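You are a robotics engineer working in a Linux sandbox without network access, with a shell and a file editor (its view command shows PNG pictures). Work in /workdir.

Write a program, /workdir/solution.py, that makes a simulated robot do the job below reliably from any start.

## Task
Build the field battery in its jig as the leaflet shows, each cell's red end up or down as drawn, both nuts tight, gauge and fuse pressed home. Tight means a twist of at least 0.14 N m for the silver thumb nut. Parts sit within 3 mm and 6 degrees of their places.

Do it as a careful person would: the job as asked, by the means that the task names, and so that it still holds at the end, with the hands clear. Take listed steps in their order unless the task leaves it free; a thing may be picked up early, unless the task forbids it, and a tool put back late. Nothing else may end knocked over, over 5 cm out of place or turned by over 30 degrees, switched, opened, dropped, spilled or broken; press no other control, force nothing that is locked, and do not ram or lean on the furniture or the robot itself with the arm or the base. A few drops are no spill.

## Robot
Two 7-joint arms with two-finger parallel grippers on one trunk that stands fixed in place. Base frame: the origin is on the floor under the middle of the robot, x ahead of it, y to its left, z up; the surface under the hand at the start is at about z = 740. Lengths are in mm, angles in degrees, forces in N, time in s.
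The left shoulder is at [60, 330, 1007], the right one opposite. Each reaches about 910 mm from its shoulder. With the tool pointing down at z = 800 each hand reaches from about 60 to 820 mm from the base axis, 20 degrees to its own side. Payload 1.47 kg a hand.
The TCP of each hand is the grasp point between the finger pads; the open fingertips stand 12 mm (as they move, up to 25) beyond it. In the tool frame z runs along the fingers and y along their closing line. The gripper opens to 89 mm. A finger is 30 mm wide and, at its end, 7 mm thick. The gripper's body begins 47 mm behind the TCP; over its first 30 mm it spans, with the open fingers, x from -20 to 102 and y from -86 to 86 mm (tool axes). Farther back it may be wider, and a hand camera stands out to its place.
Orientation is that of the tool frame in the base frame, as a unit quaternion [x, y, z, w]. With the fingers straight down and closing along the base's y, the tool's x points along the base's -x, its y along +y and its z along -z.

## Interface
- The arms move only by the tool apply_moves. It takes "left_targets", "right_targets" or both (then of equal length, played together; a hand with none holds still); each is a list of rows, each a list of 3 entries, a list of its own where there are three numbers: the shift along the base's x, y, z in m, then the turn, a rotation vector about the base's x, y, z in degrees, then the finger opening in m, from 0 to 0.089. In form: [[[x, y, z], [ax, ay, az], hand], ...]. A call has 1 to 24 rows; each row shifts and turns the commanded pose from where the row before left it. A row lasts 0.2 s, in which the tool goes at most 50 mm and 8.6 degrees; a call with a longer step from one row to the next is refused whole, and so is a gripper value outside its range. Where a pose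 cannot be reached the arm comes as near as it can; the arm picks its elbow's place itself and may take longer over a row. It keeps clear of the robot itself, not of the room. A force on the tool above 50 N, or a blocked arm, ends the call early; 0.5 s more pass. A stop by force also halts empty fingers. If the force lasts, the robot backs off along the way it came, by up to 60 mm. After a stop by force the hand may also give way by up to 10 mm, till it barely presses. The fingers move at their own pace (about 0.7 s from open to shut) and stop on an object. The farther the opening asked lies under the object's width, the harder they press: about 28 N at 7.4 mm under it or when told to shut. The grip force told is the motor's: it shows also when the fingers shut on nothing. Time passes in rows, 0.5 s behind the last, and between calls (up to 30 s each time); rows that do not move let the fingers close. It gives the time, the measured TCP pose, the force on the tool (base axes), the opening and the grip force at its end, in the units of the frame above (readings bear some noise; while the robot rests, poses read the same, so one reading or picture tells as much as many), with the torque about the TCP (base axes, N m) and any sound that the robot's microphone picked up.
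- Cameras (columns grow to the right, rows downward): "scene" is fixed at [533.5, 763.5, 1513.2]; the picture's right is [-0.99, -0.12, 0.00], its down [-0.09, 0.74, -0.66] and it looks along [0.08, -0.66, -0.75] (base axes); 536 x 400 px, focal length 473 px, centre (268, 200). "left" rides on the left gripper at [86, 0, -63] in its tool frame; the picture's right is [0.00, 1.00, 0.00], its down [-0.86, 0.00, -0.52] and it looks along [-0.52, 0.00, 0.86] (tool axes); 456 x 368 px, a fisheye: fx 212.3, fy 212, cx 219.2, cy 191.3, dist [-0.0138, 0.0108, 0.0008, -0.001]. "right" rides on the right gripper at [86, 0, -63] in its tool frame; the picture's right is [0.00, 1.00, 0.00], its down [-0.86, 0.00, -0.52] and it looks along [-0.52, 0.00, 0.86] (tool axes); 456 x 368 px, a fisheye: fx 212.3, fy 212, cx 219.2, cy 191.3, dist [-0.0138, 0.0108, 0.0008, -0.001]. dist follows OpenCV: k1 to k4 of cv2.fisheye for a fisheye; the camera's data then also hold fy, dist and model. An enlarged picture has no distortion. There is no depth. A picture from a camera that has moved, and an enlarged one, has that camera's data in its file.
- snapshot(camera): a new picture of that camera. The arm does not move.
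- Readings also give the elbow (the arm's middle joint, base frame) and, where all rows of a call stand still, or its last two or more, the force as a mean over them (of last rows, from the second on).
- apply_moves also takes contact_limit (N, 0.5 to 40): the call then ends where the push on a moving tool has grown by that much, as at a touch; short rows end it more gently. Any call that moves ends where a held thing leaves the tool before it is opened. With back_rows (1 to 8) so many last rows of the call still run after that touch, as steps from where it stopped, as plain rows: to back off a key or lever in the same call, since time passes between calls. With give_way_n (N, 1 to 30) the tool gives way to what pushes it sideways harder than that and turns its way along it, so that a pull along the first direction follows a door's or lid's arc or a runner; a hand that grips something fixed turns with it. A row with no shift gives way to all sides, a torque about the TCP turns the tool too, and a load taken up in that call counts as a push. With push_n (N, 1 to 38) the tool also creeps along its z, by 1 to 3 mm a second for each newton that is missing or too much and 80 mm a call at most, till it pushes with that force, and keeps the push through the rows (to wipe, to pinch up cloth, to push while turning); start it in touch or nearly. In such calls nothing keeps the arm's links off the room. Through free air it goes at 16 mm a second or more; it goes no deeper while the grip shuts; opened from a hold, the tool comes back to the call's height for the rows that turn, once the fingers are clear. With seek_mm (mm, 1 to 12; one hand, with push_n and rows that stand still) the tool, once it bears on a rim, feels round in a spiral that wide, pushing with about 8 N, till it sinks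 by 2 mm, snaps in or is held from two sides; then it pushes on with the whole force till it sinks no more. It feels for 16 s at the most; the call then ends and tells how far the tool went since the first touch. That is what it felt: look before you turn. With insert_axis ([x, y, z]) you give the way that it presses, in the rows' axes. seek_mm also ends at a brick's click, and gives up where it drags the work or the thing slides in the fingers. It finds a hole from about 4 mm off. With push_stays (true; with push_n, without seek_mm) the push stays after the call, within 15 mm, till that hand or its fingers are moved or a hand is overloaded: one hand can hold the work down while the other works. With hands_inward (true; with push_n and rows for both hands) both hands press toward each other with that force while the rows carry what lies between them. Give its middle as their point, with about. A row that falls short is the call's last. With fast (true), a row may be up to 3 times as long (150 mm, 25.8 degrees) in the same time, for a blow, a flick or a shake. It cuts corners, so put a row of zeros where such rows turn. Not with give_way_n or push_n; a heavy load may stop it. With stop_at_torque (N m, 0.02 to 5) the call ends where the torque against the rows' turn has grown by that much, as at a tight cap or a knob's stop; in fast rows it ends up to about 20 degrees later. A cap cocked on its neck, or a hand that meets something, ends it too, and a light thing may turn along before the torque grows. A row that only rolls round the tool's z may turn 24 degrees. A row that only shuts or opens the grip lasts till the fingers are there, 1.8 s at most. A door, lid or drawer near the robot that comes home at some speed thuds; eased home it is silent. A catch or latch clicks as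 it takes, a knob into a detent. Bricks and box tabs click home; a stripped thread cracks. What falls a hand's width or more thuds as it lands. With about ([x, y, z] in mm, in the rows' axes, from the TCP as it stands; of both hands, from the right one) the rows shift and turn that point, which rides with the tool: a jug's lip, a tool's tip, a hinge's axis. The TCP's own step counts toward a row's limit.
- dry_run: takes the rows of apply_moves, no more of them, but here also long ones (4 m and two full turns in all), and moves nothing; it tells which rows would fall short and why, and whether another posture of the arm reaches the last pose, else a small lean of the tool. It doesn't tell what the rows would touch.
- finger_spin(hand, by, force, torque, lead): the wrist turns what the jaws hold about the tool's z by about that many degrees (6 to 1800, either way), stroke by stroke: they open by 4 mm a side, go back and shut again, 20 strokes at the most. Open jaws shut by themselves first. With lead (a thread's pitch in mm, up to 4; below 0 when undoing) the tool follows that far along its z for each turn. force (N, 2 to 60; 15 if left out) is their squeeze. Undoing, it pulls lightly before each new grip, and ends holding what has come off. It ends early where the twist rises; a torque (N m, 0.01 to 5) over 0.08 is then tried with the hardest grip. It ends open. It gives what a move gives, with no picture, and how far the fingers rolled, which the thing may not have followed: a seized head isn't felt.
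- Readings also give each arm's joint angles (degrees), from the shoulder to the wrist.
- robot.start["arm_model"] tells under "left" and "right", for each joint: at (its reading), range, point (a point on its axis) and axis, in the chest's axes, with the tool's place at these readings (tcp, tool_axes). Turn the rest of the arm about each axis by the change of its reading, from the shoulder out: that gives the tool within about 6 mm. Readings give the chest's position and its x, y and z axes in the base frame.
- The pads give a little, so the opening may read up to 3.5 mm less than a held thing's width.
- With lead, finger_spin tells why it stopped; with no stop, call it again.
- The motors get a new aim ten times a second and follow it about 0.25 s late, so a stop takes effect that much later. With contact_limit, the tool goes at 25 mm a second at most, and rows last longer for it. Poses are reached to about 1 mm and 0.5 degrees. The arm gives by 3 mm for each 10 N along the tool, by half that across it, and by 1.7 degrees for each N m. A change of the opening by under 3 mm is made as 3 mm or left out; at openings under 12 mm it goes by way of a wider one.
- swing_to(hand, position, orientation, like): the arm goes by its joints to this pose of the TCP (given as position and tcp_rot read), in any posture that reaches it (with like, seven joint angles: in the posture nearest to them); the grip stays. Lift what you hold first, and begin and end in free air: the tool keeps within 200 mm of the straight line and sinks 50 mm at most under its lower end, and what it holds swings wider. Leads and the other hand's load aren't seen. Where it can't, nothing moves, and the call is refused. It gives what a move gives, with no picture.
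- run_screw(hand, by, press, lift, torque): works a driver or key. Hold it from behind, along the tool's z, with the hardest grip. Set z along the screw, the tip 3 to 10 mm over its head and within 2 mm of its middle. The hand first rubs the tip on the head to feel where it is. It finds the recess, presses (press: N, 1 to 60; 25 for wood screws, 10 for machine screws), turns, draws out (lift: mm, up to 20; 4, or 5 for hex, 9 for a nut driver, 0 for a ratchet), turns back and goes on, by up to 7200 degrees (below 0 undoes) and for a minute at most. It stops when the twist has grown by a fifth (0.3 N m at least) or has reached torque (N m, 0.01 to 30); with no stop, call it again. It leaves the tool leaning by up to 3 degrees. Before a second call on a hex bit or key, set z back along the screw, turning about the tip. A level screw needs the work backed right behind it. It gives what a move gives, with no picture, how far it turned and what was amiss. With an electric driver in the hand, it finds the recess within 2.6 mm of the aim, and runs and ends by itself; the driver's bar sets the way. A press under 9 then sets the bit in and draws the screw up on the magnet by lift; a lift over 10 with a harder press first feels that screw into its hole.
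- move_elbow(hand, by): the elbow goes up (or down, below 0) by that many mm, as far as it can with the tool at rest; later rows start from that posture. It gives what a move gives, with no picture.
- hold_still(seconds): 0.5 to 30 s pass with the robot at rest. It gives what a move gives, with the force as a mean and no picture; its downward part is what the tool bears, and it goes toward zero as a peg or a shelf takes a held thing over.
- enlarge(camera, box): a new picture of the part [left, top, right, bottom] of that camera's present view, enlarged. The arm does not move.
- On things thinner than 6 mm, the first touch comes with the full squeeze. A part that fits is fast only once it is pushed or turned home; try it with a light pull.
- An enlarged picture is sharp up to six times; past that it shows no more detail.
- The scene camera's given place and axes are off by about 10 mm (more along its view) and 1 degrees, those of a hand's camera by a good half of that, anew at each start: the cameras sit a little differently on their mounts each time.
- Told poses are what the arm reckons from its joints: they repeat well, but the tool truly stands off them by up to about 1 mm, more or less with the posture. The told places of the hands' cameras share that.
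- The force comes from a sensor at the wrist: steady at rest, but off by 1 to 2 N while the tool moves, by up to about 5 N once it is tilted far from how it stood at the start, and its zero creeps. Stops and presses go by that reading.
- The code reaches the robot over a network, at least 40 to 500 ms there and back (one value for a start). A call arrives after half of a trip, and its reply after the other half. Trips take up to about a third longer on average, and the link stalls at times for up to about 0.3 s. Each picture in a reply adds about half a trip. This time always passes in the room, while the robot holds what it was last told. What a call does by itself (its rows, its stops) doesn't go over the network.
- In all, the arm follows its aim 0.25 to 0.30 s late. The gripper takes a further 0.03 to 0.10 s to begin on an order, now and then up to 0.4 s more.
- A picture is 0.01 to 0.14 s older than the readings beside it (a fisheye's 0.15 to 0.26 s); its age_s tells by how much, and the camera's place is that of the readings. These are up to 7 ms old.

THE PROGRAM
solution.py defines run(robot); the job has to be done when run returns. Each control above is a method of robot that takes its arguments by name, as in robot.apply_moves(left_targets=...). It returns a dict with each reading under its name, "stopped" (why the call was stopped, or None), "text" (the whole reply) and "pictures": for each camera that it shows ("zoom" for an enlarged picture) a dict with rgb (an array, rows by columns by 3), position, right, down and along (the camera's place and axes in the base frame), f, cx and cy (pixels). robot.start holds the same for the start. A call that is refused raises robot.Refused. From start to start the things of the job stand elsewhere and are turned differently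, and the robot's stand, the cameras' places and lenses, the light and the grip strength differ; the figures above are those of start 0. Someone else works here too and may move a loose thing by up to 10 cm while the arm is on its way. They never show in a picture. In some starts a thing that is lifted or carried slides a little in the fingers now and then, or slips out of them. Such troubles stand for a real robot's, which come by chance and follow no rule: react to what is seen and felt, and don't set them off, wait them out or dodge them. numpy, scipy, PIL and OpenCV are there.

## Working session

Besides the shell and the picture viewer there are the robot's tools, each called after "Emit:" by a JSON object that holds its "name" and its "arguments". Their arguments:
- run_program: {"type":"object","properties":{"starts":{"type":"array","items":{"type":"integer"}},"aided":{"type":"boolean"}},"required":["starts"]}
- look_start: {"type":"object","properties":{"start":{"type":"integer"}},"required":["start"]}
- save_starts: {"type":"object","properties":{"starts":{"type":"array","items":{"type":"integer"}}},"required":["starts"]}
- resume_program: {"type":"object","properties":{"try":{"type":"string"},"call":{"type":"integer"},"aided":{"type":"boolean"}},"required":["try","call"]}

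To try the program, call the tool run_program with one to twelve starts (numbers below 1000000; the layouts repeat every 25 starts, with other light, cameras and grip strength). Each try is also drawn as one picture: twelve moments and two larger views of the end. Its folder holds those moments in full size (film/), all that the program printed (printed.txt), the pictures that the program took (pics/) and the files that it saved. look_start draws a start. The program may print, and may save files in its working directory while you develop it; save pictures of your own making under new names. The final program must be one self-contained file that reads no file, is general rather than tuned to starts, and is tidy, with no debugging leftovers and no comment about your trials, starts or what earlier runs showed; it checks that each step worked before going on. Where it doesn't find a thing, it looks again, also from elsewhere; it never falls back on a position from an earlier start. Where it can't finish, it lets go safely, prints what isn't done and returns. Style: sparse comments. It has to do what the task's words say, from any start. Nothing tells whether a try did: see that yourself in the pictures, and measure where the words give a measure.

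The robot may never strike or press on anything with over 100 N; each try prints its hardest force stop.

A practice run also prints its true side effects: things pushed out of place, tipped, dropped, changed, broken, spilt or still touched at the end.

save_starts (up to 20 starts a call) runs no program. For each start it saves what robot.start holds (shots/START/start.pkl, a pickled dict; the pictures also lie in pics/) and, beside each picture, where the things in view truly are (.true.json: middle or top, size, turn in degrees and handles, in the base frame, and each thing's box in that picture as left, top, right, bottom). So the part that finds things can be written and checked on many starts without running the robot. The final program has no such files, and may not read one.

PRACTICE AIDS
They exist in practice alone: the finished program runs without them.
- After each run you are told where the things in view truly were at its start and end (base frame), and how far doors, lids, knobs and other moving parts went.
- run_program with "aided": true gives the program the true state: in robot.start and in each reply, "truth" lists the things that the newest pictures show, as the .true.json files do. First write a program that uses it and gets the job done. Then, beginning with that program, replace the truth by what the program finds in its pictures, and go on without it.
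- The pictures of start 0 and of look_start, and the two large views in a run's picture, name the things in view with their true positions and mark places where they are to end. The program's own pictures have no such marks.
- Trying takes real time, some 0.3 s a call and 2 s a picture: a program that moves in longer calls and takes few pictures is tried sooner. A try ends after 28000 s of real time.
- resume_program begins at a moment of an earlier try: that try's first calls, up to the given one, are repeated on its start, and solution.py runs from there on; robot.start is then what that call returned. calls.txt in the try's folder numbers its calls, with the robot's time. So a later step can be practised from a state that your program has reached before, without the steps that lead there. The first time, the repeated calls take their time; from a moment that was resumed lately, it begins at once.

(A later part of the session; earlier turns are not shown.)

View /workdir/v/z.png

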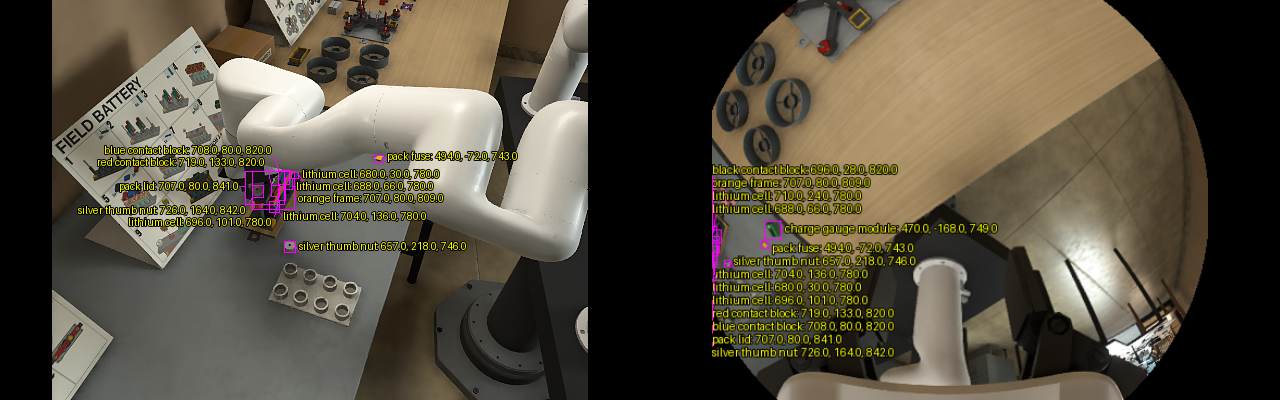

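```bash
cd /workdir && ls && wc -l src/*.py && cat src/a_geom.py src/b_view.py
```

```text
an.py
both.sh
dev.py
ds.py
geofit.py
hook.py
lib0.py
mk.sh
mont.py
pics
probe.py
probe2.py
resume.py
runs
shots
show.py
solution.py
src
start0
sub.py
t.py
t1.py
t10.py
t11.py
t12.py
t2.py
t3.py
t4.py
t5.py
t6.py
t7.py
t8.py
t9.py
tab.py
v
   78 src/a_geom.py
  227 src/b_view.py
  167 src/c_parts.py
  172 src/d_arm.py
  241 src/e_find.py
  177 src/f_plan.py
  173 src/g_bench.py
  205 src/h_job.py
 1440 total
from functools import cache, cached_property

import cv2
import numpy as np
from scipy.optimize import least_squares
from scipy.spatial.transform import Rotation

X, Y, Z = np.eye(3)


# ---------------------------------------------------------------- geometry

def rot(v):
    return Rotation.from_rotvec(np.radians(v)).as_matrix()


def rotvec(R):
    return np.degrees(Rotation.from_matrix(R).as_rotvec())


def unit(v):
    v = np.asarray(v, float)
    return v / np.maximum(np.linalg.norm(v, axis=-1, keepdims=True), 1e-9)


def norm(v):
    return float(np.linalg.norm(v))


def wrap(angle, period=360):
    return (angle + period / 2) % period - period / 2


def azimuth(v):
    return float(np.degrees(np.arctan2(v[1], v[0])))


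def between(a, b):
    return float(np.degrees(np.arccos(np.clip(unit(a) @ unit(b), -1, 1))))


class Pose:
    def __init__(self, p=(0, 0, 0), R=None):
        self.p = np.array(p, float)
        self.R = np.eye(3) if R is None else np.array(R, float)

    def __matmul__(self, other):
        if isinstance(other, Pose):
            return Pose(self.p + self.R @ other.p, self.R @ other.R)
        return np.asarray(other, float) @ self.R.T + self.p

    @property
    def inv(self):
        return Pose(-self.R.T @ self.p, self.R.T)

    @property
    def yaw(self):
        return azimuth(self.R[:, 0])

    def shifted(self, d):
        return Pose(self.p + d, self.R)

    def nudged(self, v):
        """Moved by six numbers (mm, degrees) in its own axes."""
        return self @ Pose(v[:3], rot(v[3:6]))

    def __repr__(self):
        return f"{np.round(self.p, 1).tolist()} {np.round(rotvec(self.R), 1).tolist()}"


def flat(x, y, z, yaw=0.0):
    return Pose([x, y, z], rot([0, 0, yaw]))


def tool(p, yaw=0.0, tilt=0.0):
    """Fingers down, camera on the side `yaw`; tilt swings the fingers toward the camera's side."""
    return Pose(p, rot([0, 0, yaw]) @ rot([0, -tilt, 0]) @ np.diag([1.0, -1, -1]))


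# ---------------------------------------------------------------- pictures

HUES = {"red": (0, 11, 0.5), "orange": (21, 8, 0.55), "yellow": (49, 9, 0.5), "green": (130, 24, 0.22),
        "teal": (175, 16, 0.3), "blue": (220, 16, 0.3), "pink": (347, 10, 0.22)}


class View:
    """A picture with its camera. `mount` is the camera's own correction to its told place."""

    def __init__(self, pic, told, mount, fingers):
        self.rgb, self.told = pic["rgb"], told
        self.f = np.array([pic["f"], pic.get("fy", pic["f"])], float)
        self.c = np.array([pic["cx"], pic["cy"]], float) - 0.5
        self.dist = pic["dist"] if pic.get("model") == "fisheye" else None
        self.mount, self.fingers = mount, fingers
        self.grey = np.full(3, 110.0)

    @property
    def pose(self):
        return self.told.nudged(self.mount)

    @cached_property
    def tone(self):
        return cv2.GaussianBlur(np.log(self.rgb.astype(np.float32) + 25), (0, 0), 0.7)

    @cached_property
    def colours(self):
        """How well each pixel fits each colour (0 to 1), judged against the table's grey."""
        rgb = cv2.GaussianBlur(self.rgb.astype(np.float32), (0, 0), 0.8) / self.grey.astype(np.float32)
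        hue, sat, val = cv2.split(cv2.cvtColor(rgb, cv2.COLOR_RGB2HSV))

        def above(x, a, b):
            return np.clip((x - a) / (b - a), 0, 1).astype(np.float32)

        maps = {name: above(abs(wrap(hue - h)), spread + 4, spread - 2) * above(sat, s - 0.06, s + 0.06) * above(val, 0.12, 0.22)
                for name, (h, spread, s) in HUES.items()}
        maps["cell"] = np.maximum(maps["red"], maps["teal"])
        maps["grey"] = above(sat, 0.3, 0.15)
        maps["black"] = above(val, 1.3, 0.4) * above(sat * val, 0.25, 0.15)
        maps["bright"] = above(val, 1.0, 1.5) * above(sat, 0.35, 0.2)
        return maps

    def bend(self, th):
        return 1 + sum(k * th ** (2 * i + 2) for i, k in enumerate(self.dist))

    def project(self, points, pose=None):
        q = (pose or self.pose).inv @ points
        if self.dist is None:
            return self.c + self.f * q[..., :2] / np.maximum(q[..., 2:], 1e-3)
        r = np.maximum(np.linalg.norm(q[..., :2], axis=-1, keepdims=True), 1e-9)
        th = np.arctan2(r, q[..., 2:])
        return self.c + self.f * q[..., :2] * th * self.bend(th) / r

    def ray(self, uv):
        xy = (np.asarray(uv, float) - self.c) / self.f
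        z = np.ones(xy.shape[:-1] + (1,))
        if self.dist is not None:
            th = r = np.maximum(np.linalg.norm(xy, axis=-1, keepdims=True), 1e-9)
            for _ in range(5):
                th = r / self.bend(th)
            xy, z = xy * np.sin(th) / r, np.cos(th)
        return unit(np.concatenate([xy, z], -1) @ self.pose.R.T)

    def at_height(self, uv, z):
        d, eye = self.ray(uv), self.pose.p
        return eye + d * (z - eye[2]) / np.minimum(d[..., 2:], -1e-3)

    def inside(self, uv, margin=2):
        h, w = self.rgb.shape[:2]
        return np.all((uv >= margin) & (uv <= np.array([w, h]) - 1 - margin), -1)

    def unhidden(self, points, covers=()):
        eye, free = self.pose.p, np.ones(len(points), bool)
        for cover in [*covers, *self.fingers]:
            if free.any():
                back = cover.pose.inv
                free[free] = ~cover.kind.shape.hides(back @ points[free], back @ eye)
        return free

    def uncovered(self, covers):
        """A map that is 0 where the covers or the fingers fill the picture."""
        free = np.ones(self.rgb.shape[:2], np.uint8)
        for cover in [*covers, *self.fingers]:
            for solid in cover.kind.shape.solids:
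                points = cover.pose @ solid
                points = points[(self.pose.inv @ points)[:, 2] > 15]
                if len(points) > 2:
                    cv2.fillConvexPoly(free, cv2.convexHull(self.project(points).clip(-9999, 9999).astype(np.int32)), 0)
        return free

    def sample(self, image, uv):
        uv = np.asarray(uv, np.float32)
        n = uv.size // 2
        grid = np.resize(uv.reshape(-1, 2), (n // 1024 + 1, 1024, 2))
        out = cv2.remap(image, grid, None, cv2.INTER_LINEAR, borderMode=cv2.BORDER_REPLICATE)
        return out.reshape((-1,) + image.shape[2:])[:n].reshape(uv.shape[:-1] + image.shape[2:])


class Shape:
    """Edges to look for, and the boxes and upright tubes that hide them."""

    def __init__(self, step=2.0):
        self.step = step
        self.points, self.tangents = np.zeros((0, 3)), np.zeros((0, 3))
        self.boxes, self.tubes, self.barrels = [], [], []

    def add(self, points, tangents):
        self.points = np.r_[self.points, points]
        self.tangents = np.r_[self.tangents, np.broadcast_to(tangents, np.shape(points))]
        return self

    def line(self, a, b):
        a, b = np.array(a, float), np.array(b, float)
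        n = max(1, int(norm(b - a) / self.step))
        return self.add(a + (b - a) * ((np.arange(n) + 0.9) / (n + 0.8))[:, None], unit(b - a))

    def rect(self, x, y, z, lx, ly):
        c = [[x + i * lx / 2, y + j * ly / 2, z] for i, j in ((1, 1), (-1, 1), (-1, -1), (1, -1))]
        for k in range(4):
            self.line(c[k - 1], c[k])
        return self

    def circle(self, x, y, z, r):
        n = max(12, int(2 * np.pi * r / self.step))
        a = np.arange(n) * 2 * np.pi / n
        return self.add(np.c_[x + r * np.cos(a), y + r * np.sin(a), z + 0 * a], np.c_[-np.sin(a), np.cos(a), 0 * a])

    def solid(self, x, y, lx, ly, z0, z1):
        self.boxes.append(([x - lx / 2, y - ly / 2, z0], [x + lx / 2, y + ly / 2, z1]))
        return self

    def box(self, x, y, lx, ly, z0, z1, foot=True):
        self.rect(x, y, z1, lx, ly).solid(x, y, lx, ly, z0, z1)
        if foot:
            self.rect(x, y, z0, lx, ly)
        for i in (-0.5, 0.5):
            for j in (-0.5, 0.5):
                self.line([x + i * lx, y + j * ly, z0], [x + i * lx, y + j * ly, z1])
        return self

    def tube(self, x, y, r, z0, z1, bore=0.0, sides=True):
        self.tubes.append((x, y, r, z0, z1, bore))
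        if sides:
            self.barrels.append((x, y, r, z0, z1))
        return self

    def edges(self, eye):
        """Edge points and tangents, with the outlines of round parts as seen from `eye`."""
        P, T = [self.points], [self.tangents]
        for x, y, r, z0, z1 in self.barrels:
            d = eye[:2] - [x, y]
            n = max(1, int((z1 - z0) / self.step))
            z = z0 + (z1 - z0) * (np.arange(n) + 0.9) / (n + 0.8)
            for sign in (-1, 1):
                a = np.arctan2(d[1], d[0]) + sign * np.arccos(min(1.0, r / max(norm(d), 1e-6)))
                P.append(np.c_[x + r * np.cos(a) + 0 * z, y + r * np.sin(a) + 0 * z, z])
                T.append(np.tile(Z, (n, 1)))
        return np.concatenate(P), np.concatenate(T)

    @cached_property
    def solids(self):
        """Points spread over each solid part."""
        def span(a, b):
            return np.linspace(a, b, int((b - a) / max(5.0, 1.5 * self.step)) + 2)

        parts = [np.stack(np.meshgrid(*map(span, lo, hi)), -1).reshape(-1, 3) for lo, hi in self.boxes]
        for x, y, r, z0, z1, _ in self.tubes:
            a, z = np.meshgrid(np.arange(16) * np.pi / 8, span(z0, z1))
            parts.append(np.stack([x + r * np.cos(a), y + r * np.sin(a), z], -1).reshape(-1, 3))
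        return parts

    def hides(self, P, eye, shrink=0.15):
        d = eye - P
        d = np.where(abs(d) < 1e-6, 1e-6, d)
        hidden = np.zeros(len(P), bool)
        for lo, hi in self.boxes:
            a, b = (np.array(lo) + shrink - P) / d, (np.array(hi) - shrink - P) / d
            hidden |= np.minimum(a, b).max(1).clip(0) < np.maximum(a, b).min(1).clip(None, 1)
        for x, y, r, z0, z1, bore in self.tubes:
            a, b = (z0 + shrink - P[:, 2]) / d[:, 2], (z1 - shrink - P[:, 2]) / d[:, 2]
            t0, t1 = np.minimum(a, b).clip(0), np.maximum(a, b).clip(None, 1)
            o, e = P[:, :2] - [x, y], d[:, :2]
            tn = np.clip(-(o * e).sum(1) / (e * e).sum(1), t0, np.maximum(t0, t1))
            near, r0, r1 = (np.linalg.norm(o + e * t[:, None], axis=1) for t in (tn, t0, t1))
            hidden |= (t0 < t1) & (near < r - shrink) & (np.maximum(r0, r1) > bore + shrink * (bore > 0))
        return hidden


def visible_edges(view, thing, covers=()):
    """The thing's edge points that the view can see, with their pixels and picture normals."""
    cam, shape, pose = view.pose, thing.kind.shape, thing.pose
    eye = pose.inv @ cam.p
    P, T = shape.edges(eye)
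    world = pose @ P
    uv = view.project(world, cam)
    along = view.project(pose @ (P + 0.1 * T), cam) - uv
    length = np.linalg.norm(along, axis=1)
    depth = (cam.inv @ world)[:, 2]
    ok = view.inside(uv, 3) & (depth > 20) & (length > 0.012 * view.f[0] / np.linalg.norm(world - cam.p, axis=1))
    ok[ok] = ~shape.hides(P[ok], eye)
    ok[ok] = view.unhidden(world[ok], [c for c in covers if c is not thing])
    along = unit(along[ok])
    return P[ok], uv[ok], np.c_[-along[:, 1], along[:, 0]]


def edge_profile(view, uv, normal, reach):
    """Edge strength along each normal, in half pixels from -reach to reach."""
    s = np.arange(-2 * reach - 2, 2 * reach + 3) / 2
    side = np.c_[normal[:, 1], -normal[:, 0]]
    line = uv[:, None] + normal[:, None] * s[:, None]
    tone = sum(view.sample(view.tone, line + k * side[:, None]) for k in (-1.5, 0, 1.5)) / 3
    return s[1:-1], np.linalg.norm(tone[:, 2:] - tone[:, :-2], axis=-1)


def match_edges(view, uv, normal, reach, least=0.02):
    """Offset of the likeliest edge from each pixel, and a weight (0 where there is none)."""
    s, g = edge_profile(view, uv, normal, reach)
    mid = g[:, 1:-1]
    peak = (mid >= g[:, :-2]) & (mid > g[:, 2:]) & (mid > least)
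    merit = np.where(peak, np.sqrt(mid) * np.exp(-0.5 * (s[1:-1] / (0.6 * reach)) ** 2), 0)
    k, i = merit.argmax(1), np.arange(len(uv))
    a, b, c = g[i, k], g[i, k + 1], g[i, k + 2]
    offset = s[k + 1] + 0.25 * (a - c) / np.minimum(a - 2 * b + c, -1e-6)
    found = merit[i, k] > 0
    return np.where(found, offset, 0), np.where(found, np.minimum(1, b / 0.1), 0)
```

```bash
cd /workdir && cat src/c_parts.py src/d_arm.py
```

```text
# ---------------------------------------------------------------- the parts

TABLE = 740.0
STUD = 86.0
CUPS = [(36.0 * i, 31.0 * j) for i in (-1.5, -0.5, 0.5, 1.5) for j in (0.5, -0.5)]
UPRIGHT, OVERTURNED = np.eye(3), rot([180, 0, 0])
ON_SIDE, ON_END = rot([90, 0, 0]), rot([0, 90, 0])


class Kind:
    """A part in its own axes: z up and from 0, as it sits in the battery (a cell with its red end up)."""

    def __init__(self, name, shape, size, colour=None, turns=2, marks=(), rests=(UPRIGHT,), patch=None):
        self.name, self.shape, self.size, self.colour = name, shape, np.array(size, float), colour
        self.turns, self.marks, self.rests = turns, marks, rests
        self.middle = Z * size[2] / 2
        self.patch = np.array(patch or (self.middle, size), float)
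        self.low, self.high = (np.array([f(s, 0) for s in shape.solids]) for f in (np.min, np.max))
        self.cloud = np.concatenate(shape.solids)

    def resting(self, rest, x, y, yaw, level=TABLE):
        R = rot([0, 0, yaw]) @ rest
        return Pose(np.array([x, y, level + abs(R[2]) @ self.size / 2]) - R @ self.middle, R)

    def likenesses(self):
        return [flat(0, 0, 0, 360 * i / self.turns) for i in range(self.turns)]


def jig_kind():
    s = Shape().rect(0, 0, 7.1, 199, 61).rect(0, 0, 7.1, 226, 84).solid(0, 0, 226, 84, 0, 7)
    for x, y in CUPS:
        s.circle(x, y, 21, 13.1).circle(x, y, 21, 9.35).circle(x, y, 8.3, 6.25).tube(x, y, 13.1, 8, 21, 9.35, False)
    for x in (-STUD, STUD):
        s.tube(x, 0, 6.85, 8, 59).circle(x, 0, 59, 6.85).tube(x, 0, 2.45, 59, 108).circle(x, 0, 108, 2.0)
    return Kind("jig", s, (226, 84, 21), marks=[((-86, -20, 16), "yellow")])


def cell_kind():
    s = Shape(1.5).tube(0, 0, 9.05, 0.5, 64.1)
    for z, r in ((0, 7.1), (0.6, 9.08), (52.5, 9.05), (64, 9.1), (64.75, 4.45), (65, 3.1)):
        s.circle(0, 0, z, r)
    marks = []
    for d in (X, Y, -X, -Y):
        marks += [(6.7 * d + 64.1 * Z, "red"), (9.1 * d + 58 * Z, "red"), (3 * d - 0.1 * Z, "grey")]
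        marks += [(9.1 * d + z * Z, "teal") for z in (8, 25, 42)]
    return Kind("cell", s, (18, 18, 65), "cell", 24, marks, (UPRIGHT, OVERTURNED, ON_END))


def frame_kind():
    s = Shape().solid(0, 0, 158, 58, 0, 6)
    for x, y in CUPS:
        s.circle(x, y, 13.2, 13.2).circle(x, y, 13.2, 9.6)
    for x in (-STUD, STUD):
        s.circle(x, 0, 13.2, 2.7).circle(x, 0, 13.2, 8.4).tube(x, 0, 8.4, 0, 13.2, 2.7, False)
    for x, size in ((-54, 27), (54, 27), (0, 63)):
        s.rect(x, 0, 17.2, size, 58).rect(x, 0, 17.2, size - 3, 55)
        for j in (-1, 1):
            s.solid(x, j * 28.25, size, 1.5, 0, 17.2).solid(x + j * (size / 2 - 0.75), 0, 1.5, 58, 0, 17.2)
    return Kind("frame", s, (160, 58, 17.2), "orange", marks=[((x, 0, 13.2), "orange") for x in (-91.5, 91.5)])


def block_kind(colour, length):
    s, size = Shape(1.5).box(0, 0, length + 0.1, 52.1, 0.3, 13.8), (length, 52, 14)
    marks = [((x, y, 14), colour) for x in (-7, 7) for y in (-16, 16)] + [((0, y, 14), "bright") for y in (-3, 3) if length < 30]
    if colour == "black":
        return Kind("black block", s, size, "bright", 2, marks, patch=((0, 0, 14), (10, 5, 0)))
    return Kind(colour + " block", s, size, colour, 2, marks)


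def lid_kind():
    s = Shape().box(0, 0, 196, 44, 0, 9.1).box(-36, 0, 18, 5.6, 9.1, 17).rect(-36, 0, 17, 16, 3.2)
    for j in (-1, 1):
        s.circle(j * STUD, 0, 9.1, 2.8).box(22, 8 * j, 26.5, 5.3, 9.1, 17.3).rect(22, 8 * j, 17.3, 23.8, 3)
    marks = [((x, y, 17.2), "red") for x in (-42, -36, -30) for y in (-2, 2)]
    return Kind("lid", s, (196, 44, 9.1), "red", 1, marks, patch=((-36, 0, 13), (19, 9, 8)))


def nut_kind():
    s = Shape(1.0).tube(0, 0, 10.7, 0, 12, 2.8)
    for z in (0, 12):
        s.circle(0, 0, z, 10.7).add(*Shape(0.3).circle(0, 0, z, 2.8).edges(Z))
    return Kind("nut", s, (21.4, 21.4, 12), "bright", 24, [((0, 0, z), "black") for z in (0, 12)])


def gauge_kind():
    s = Shape(1.0).box(0, 0, 40, 26, 6.5, 18.5).rect(-5, 0, 18.7, 25, 12.4).circle(14.2, 0, 19.4, 3.1)
    s.solid(0, 8, 22, 2, 0, 6.5).solid(0, -8, 22, 2, 0, 6.5)
    return Kind("gauge", s, (40, 26, 18.5), "green", 1, [((14.2, 0, 19.4), "bright")])


def fuse_kind():
    s = Shape(1.0).box(0, 0, 19, 6, 7, 20)
    for x in (-4.7, 4.7):
        s.solid(x, 0, 5.5, 0.8, 0, 7).line([x - 2.75, 0, 0], [x + 2.75, 0, 0])
        s.line([x - 2.75, 0, 0], [x - 2.75, 0, 7]).line([x + 2.75, 0, 0], [x + 2.75, 0, 7])
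    marks = [((x, y, z), "yellow") for x in (-6, 6) for y in (-3, 3) for z in (10, 17)]
    marks += [((x, y, 2), "grey") for x in (-4.7, 4.7) for y in (-0.5, 0.5)]
    return Kind("fuse", s, (19, 6, 20), "yellow", 2, marks, (ON_SIDE,), ((0, 0, 13.5), (19, 6, 13)))


def rack_kind():
    s = Shape().box(0, 0, 83, 155, 0, 6)
    for x in (-24, 24):
        for y in (-60, -20, 20, 60):
            s.circle(x, y, 21, 13).circle(x, y, 21, 10.5).tube(x, y, 13, 6, 21, 10.5, False)
    return Kind("rack", s, (83, 155, 6), "bright")


def tray_kind():
    s = Shape().box(0, 0, 60, 100, 0, 4).box(0, 25, 33, 29, 4, 12).box(0, -29, 25, 13, 4, 12)
    return Kind("tray", s, (60, 100, 4), "pink", 1)


JIG, CELL, FRAME, LID, NUT = jig_kind(), cell_kind(), frame_kind(), lid_kind(), nut_kind()
RED, BLUE, BLACK = block_kind("red", 23), block_kind("blue", 59), block_kind("black", 23)
GAUGE, FUSE, RACK, TRAY = gauge_kind(), fuse_kind(), rack_kind(), tray_kind()
LEAFLET = Kind("leaflet", Shape(8.0).box(0, 1, 420, 2, 0, 297), (420, 2, 297))
COUNTS = {FRAME: 1, LID: 1, BLUE: 1, RED: 1, GAUGE: 1, FUSE: 1, CELL: 8, BLACK: 1, NUT: 2}


class Thing:
    def __init__(self, kind, pose):
        self.kind, self.pose = kind, pose

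    @property
    def middle(self):
        return self.pose @ self.kind.middle

    @property
    def extent(self):
        return abs(self.pose.R) @ self.kind.size

    @property
    def cloud(self):
        return self.pose @ self.kind.cloud

    @property
    def bottom(self):
        k = self.kind
        return self.pose.p[2] + np.minimum(k.low * self.pose.R[2], k.high * self.pose.R[2]).sum(1).min()

    def gap(self, points, far=25.0):
        """Distance from this thing's boxes to the nearest of the points."""
        low, high, p = self.kind.low, self.kind.high, self.pose.inv @ points
        p = p[np.all((p > low.min(0) - far) & (p < high.max(0) + far), 1), None]
        return min(far, np.sqrt((np.maximum(low - p, p - high).clip(0) ** 2).sum(-1).min(initial=far ** 2)))


def tip_depth(opening):
    """How far the fingertips stand beyond the TCP."""
    return np.sqrt(3600 - (opening / 2 - 7) ** 2) - 35


@cache
def hand_kind(opening, whole=True):
    """The gripper (if whole, with its camera and the wrist) as boxes in the tool's axes."""
    s, w, t = Shape(5.0), opening / 2, tip_depth(opening)
    for j in (-1, 1):
        s.solid(0, j * (w + 3.5), 32, 7, t - 40, t).solid(0, j * (w + 10), 18, 7, t - 46, t - 6)
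        s.solid(0, j * (w + 13), 28, 14, t - 56, t - 38).solid(0, j * (w + 24), 28, 22, t - 64, t - 47)
        s.solid(0, j * (w + 32), 28, 28, t - 84, t - 57)
    s.solid(0, 0, 52, 104, -70, -44)
    if whole:
        s.solid(0, 0, 74, 108, -150, -70).solid(-44, 0, 28, 60, -120, -80).solid(0, 0, 92, 92, -290, -150)
        s.solid(94, 0, 40, 44, -92, -58).solid(60, 0, 60, 24, -135, -85)
    return Kind("hand", s, (0, 0, 0))

# ---------------------------------------------------------------- the arms

OPEN = 89.0
REACH = 642.0
CAMERA = Pose([86.2, 0, -63.1], rot([0, -31.1, 0]) @ rot([0, 0, 90]))


class Trouble(Exception):
    pass


class Link:
    """Passes calls to the robot and keeps the newest readings."""

    def __init__(self, robot):
        self.robot, self.state = robot, dict(robot.start)

    def call(self, name, **arguments):
        try:
            reply = getattr(self.robot, name)(**arguments)
        except self.robot.Refused as refusal:
            raise Trouble(f"{name} was refused: {refusal}")
        if "left_position" in reply:
            self.state = reply
        return reply


class Arm:
    def __init__(self, link, side):
        self.link, self.side = link, side
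        self.sign = 1 if side == "left" else -1
        start = link.robot.start
        model = start["arm_model"][side]
        chest = Pose(start["chest position"], Rotation.from_matrix(np.array(start["chest axes"]).T).as_matrix())
        self.q_ref = np.array(model["at"])
        self.low, self.high = np.array(model["range"]).T
        self.points, self.axes = chest @ model["point"], unit(np.array(model["axis"]) @ chest.R.T)
        self.tcp_ref = chest @ Pose(model["tcp"], Rotation.from_matrix(np.array(model["tool_axes"]).T).as_matrix())
        self.shoulder = self.points[0]
        self.mount, self.lens = np.zeros(6), start["pictures"][side]
        self.opening = OPEN
        self.load, self.hold, self.held_width, self.held_fit = None, None, 0.0, 0.0
        self.aim = self.pose

    def reading(self, name):
        return np.array(self.link.state[f"{self.side}_{name}"], float)

    @property
    def pose(self):
        return Pose(self.reading("position"), Rotation.from_quat(self.reading("tcp_rot")).as_matrix())

    @property
    def width(self):
        return float(self.reading("gripper_width"))

    @property
    def force(self):
        return self.reading("mean force" if self.side + "_mean force" in self.link.state else "wrist_force")

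    def carried(self, pose=None):
        return Thing(self.load, (pose or self.pose) @ self.hold.inv)

    def forward(self, q):
        turns = Rotation.from_rotvec(self.axes * np.radians(q - self.q_ref)[:, None]).as_matrix()
        R, t, points, axes = np.eye(3), np.zeros(3), np.empty((7, 3)), np.empty((7, 3))
        for i in range(7):
            points[i], axes[i] = R @ self.points[i] + t, R @ self.axes[i]
            t = t + R @ (self.points[i] - turns[i] @ self.points[i])
            R = R @ turns[i]
        return Pose(t, R) @ self.tcp_ref, points, axes

    def stretch(self, pose):
        """Least distance from the shoulder to the wrist's centre; the arm is straight at 649."""
        s = pose.inv @ self.shoulder + [0, 0, 247]
        return float(np.hypot(np.hypot(s[0], s[1]) - 76, s[2]))

    def attitude(self, pose):
        """The tool's lean from the vertical (a rotation vector), and its twist from camera-outward."""
        lean = unit(np.cross(-Z, pose.R[:, 2])) * between(-Z, pose.R[:, 2])
        return lean, wrap(azimuth(rot(-lean) @ pose.R[:, 0]) - azimuth(pose.p - self.shoulder))

    def within_reach(self, pose):
        return 200 < self.stretch(pose) < REACH and abs(self.attitude(pose)[1]) < 160

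    def posture(self, pose):
        """Joint angles with the elbow up that reach the pose, or None."""
        heading = azimuth(pose.p - 247 * pose.R[:, 2] - self.shoulder)
        lean = np.degrees(np.arcsin(np.clip(pose.R[:, 2] @ rot([0, 0, heading]) @ X, -1, 1)))
        liked = np.array([-self.sign * heading, 20, 0, 95, 0, 65 - lean, self.sign * self.attitude(pose)[1]])
        q = liked.copy()
        for i in range(40):
            now, points, axes = self.forward(q)
            error = np.r_[(pose.p - now.p) / 300, np.radians(rotvec(pose.R @ now.R.T))]
            if i > 8 and norm(error) < 1e-3:
                return q
            J = np.r_[np.cross(axes, now.p - points).T / 300, axes.T]
            Ji = J.T @ np.linalg.inv(J @ J.T + 1e-4 * np.eye(6))
            step = np.degrees(Ji @ error) + (i < 8) * 0.4 * (np.eye(7) - Ji @ J) @ (liked - q)
            q = np.clip(q + step * min(1, 25 / max(abs(step).max(), 1e-9)), self.low + 10, self.high - 10)
        return None

    def glide(self, a, b):
        """Poses on the way from a to b that never wind the wrist past its end."""
        (lean_a, twist_a), (lean_b, twist_b) = self.attitude(a), self.attitude(b)
        head_a, head_b = azimuth(a.p - self.shoulder), azimuth(b.p - self.shoulder)
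        turn = twist_b - twist_a + wrap(head_b - head_a)
        n = int(max(norm(b.p - a.p) / 40, np.hypot(norm(lean_b - lean_a), turn) / 7.5)) + 1
        return [Pose(a.p + s * (b.p - a.p), rot(lean_a + s * (lean_b - lean_a)) @ tool(a.p, head_a + twist_a + s * turn).R)
                for s in np.arange(1, n + 1) / n]

    def rows(self, path, step=45.0, turn=8.4):
        rows, at = [], self.aim
        for goal in path:
            d, w = goal.p - at.p, rotvec(goal.R @ at.R.T)
            n = int(max(norm(d) / step, norm(w) / turn)) + 1
            rows += [[(d / n / 1000).tolist(), (w / n).tolist(), self.opening / 1000]] * n
            at = goal
        return rows

    def still(self, n):
        return [[[0, 0, 0], [0, 0, 0], self.opening / 1000]] * n

    def call(self, name, **arguments):
        reply = self.link.call(name, hand=self.side, **arguments)
        self.aim = self.pose
        return reply

    def play(self, rows, **options):
        """Run the rows, keeping track of the commanded pose, round which the true one scatters."""
        for i in range(0, len(rows), 24):
            reply = self.link.call("apply_moves", **{self.side + "_targets": rows[i:i + 24]}, **options)
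            for shift, turn, _ in rows[i:i + 24]:
                self.aim = Pose(self.aim.p + 1000 * np.array(shift), rot(turn) @ self.aim.R)
            off = self.aim.inv @ self.pose
            trusted = not reply["stopped"] and "push_n" not in options and self.at(self.aim, 1.5)
            self.aim = self.aim.nudged(np.r_[off.p, rotvec(off.R)] * (0.25 if trusted else 1))
            if reply["stopped"]:
                break
        if self.load and self.width < self.held_width - 3:
            self.load = None
            raise Trouble("a part slipped out of the fingers")
        return reply

    def move(self, *path, step=45.0, rest=0, **options):
        return self.play(self.rows(path, step) + self.still(rest), **options)

    def at(self, pose, within=3.0):
        return norm(self.pose.p - pose.p) < within and norm(rotvec(self.pose.R @ pose.R.T)) < within

    def grip(self, opening):
        self.opening = float(np.clip(opening, 0, OPEN))
        return self.play(self.still(1))

    def swing(self, pose):
        q = self.posture(pose)
        like = {} if q is None else {"like": q.tolist()}
        self.call("swing_to", position=pose.p.tolist(), orientation=Rotation.from_matrix(pose.R).as_quat().tolist(), **like)

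    def view(self, picture):
        return View(picture, self.pose @ CAMERA, self.mount, [Thing(hand_kind(round(self.width + 1), False), self.pose)])

    def snapshot(self):
        return self.view(self.link.call("snapshot", camera=self.side)["pictures"][self.side])

    def zoom(self, points, margin=6):
        """An enlarged picture that holds these points as far as the camera sees them."""
        h, w = self.lens["rgb"].shape[:2]
        uv = np.clip(self.view(self.lens).project(np.atleast_2d(points)), 20, [w - 20, h - 20])
        middle, half = (uv.min(0) + uv.max(0)) / 2, np.maximum((uv.max(0) - uv.min(0)) / 2 + margin, 35)
        box = np.clip(np.r_[middle - half, middle + half], 0, [w, h, w, h])
        return self.view(self.link.call("enlarge", camera=self.side, box=[int(round(b)) for b in box])["pictures"]["zoom"])
```

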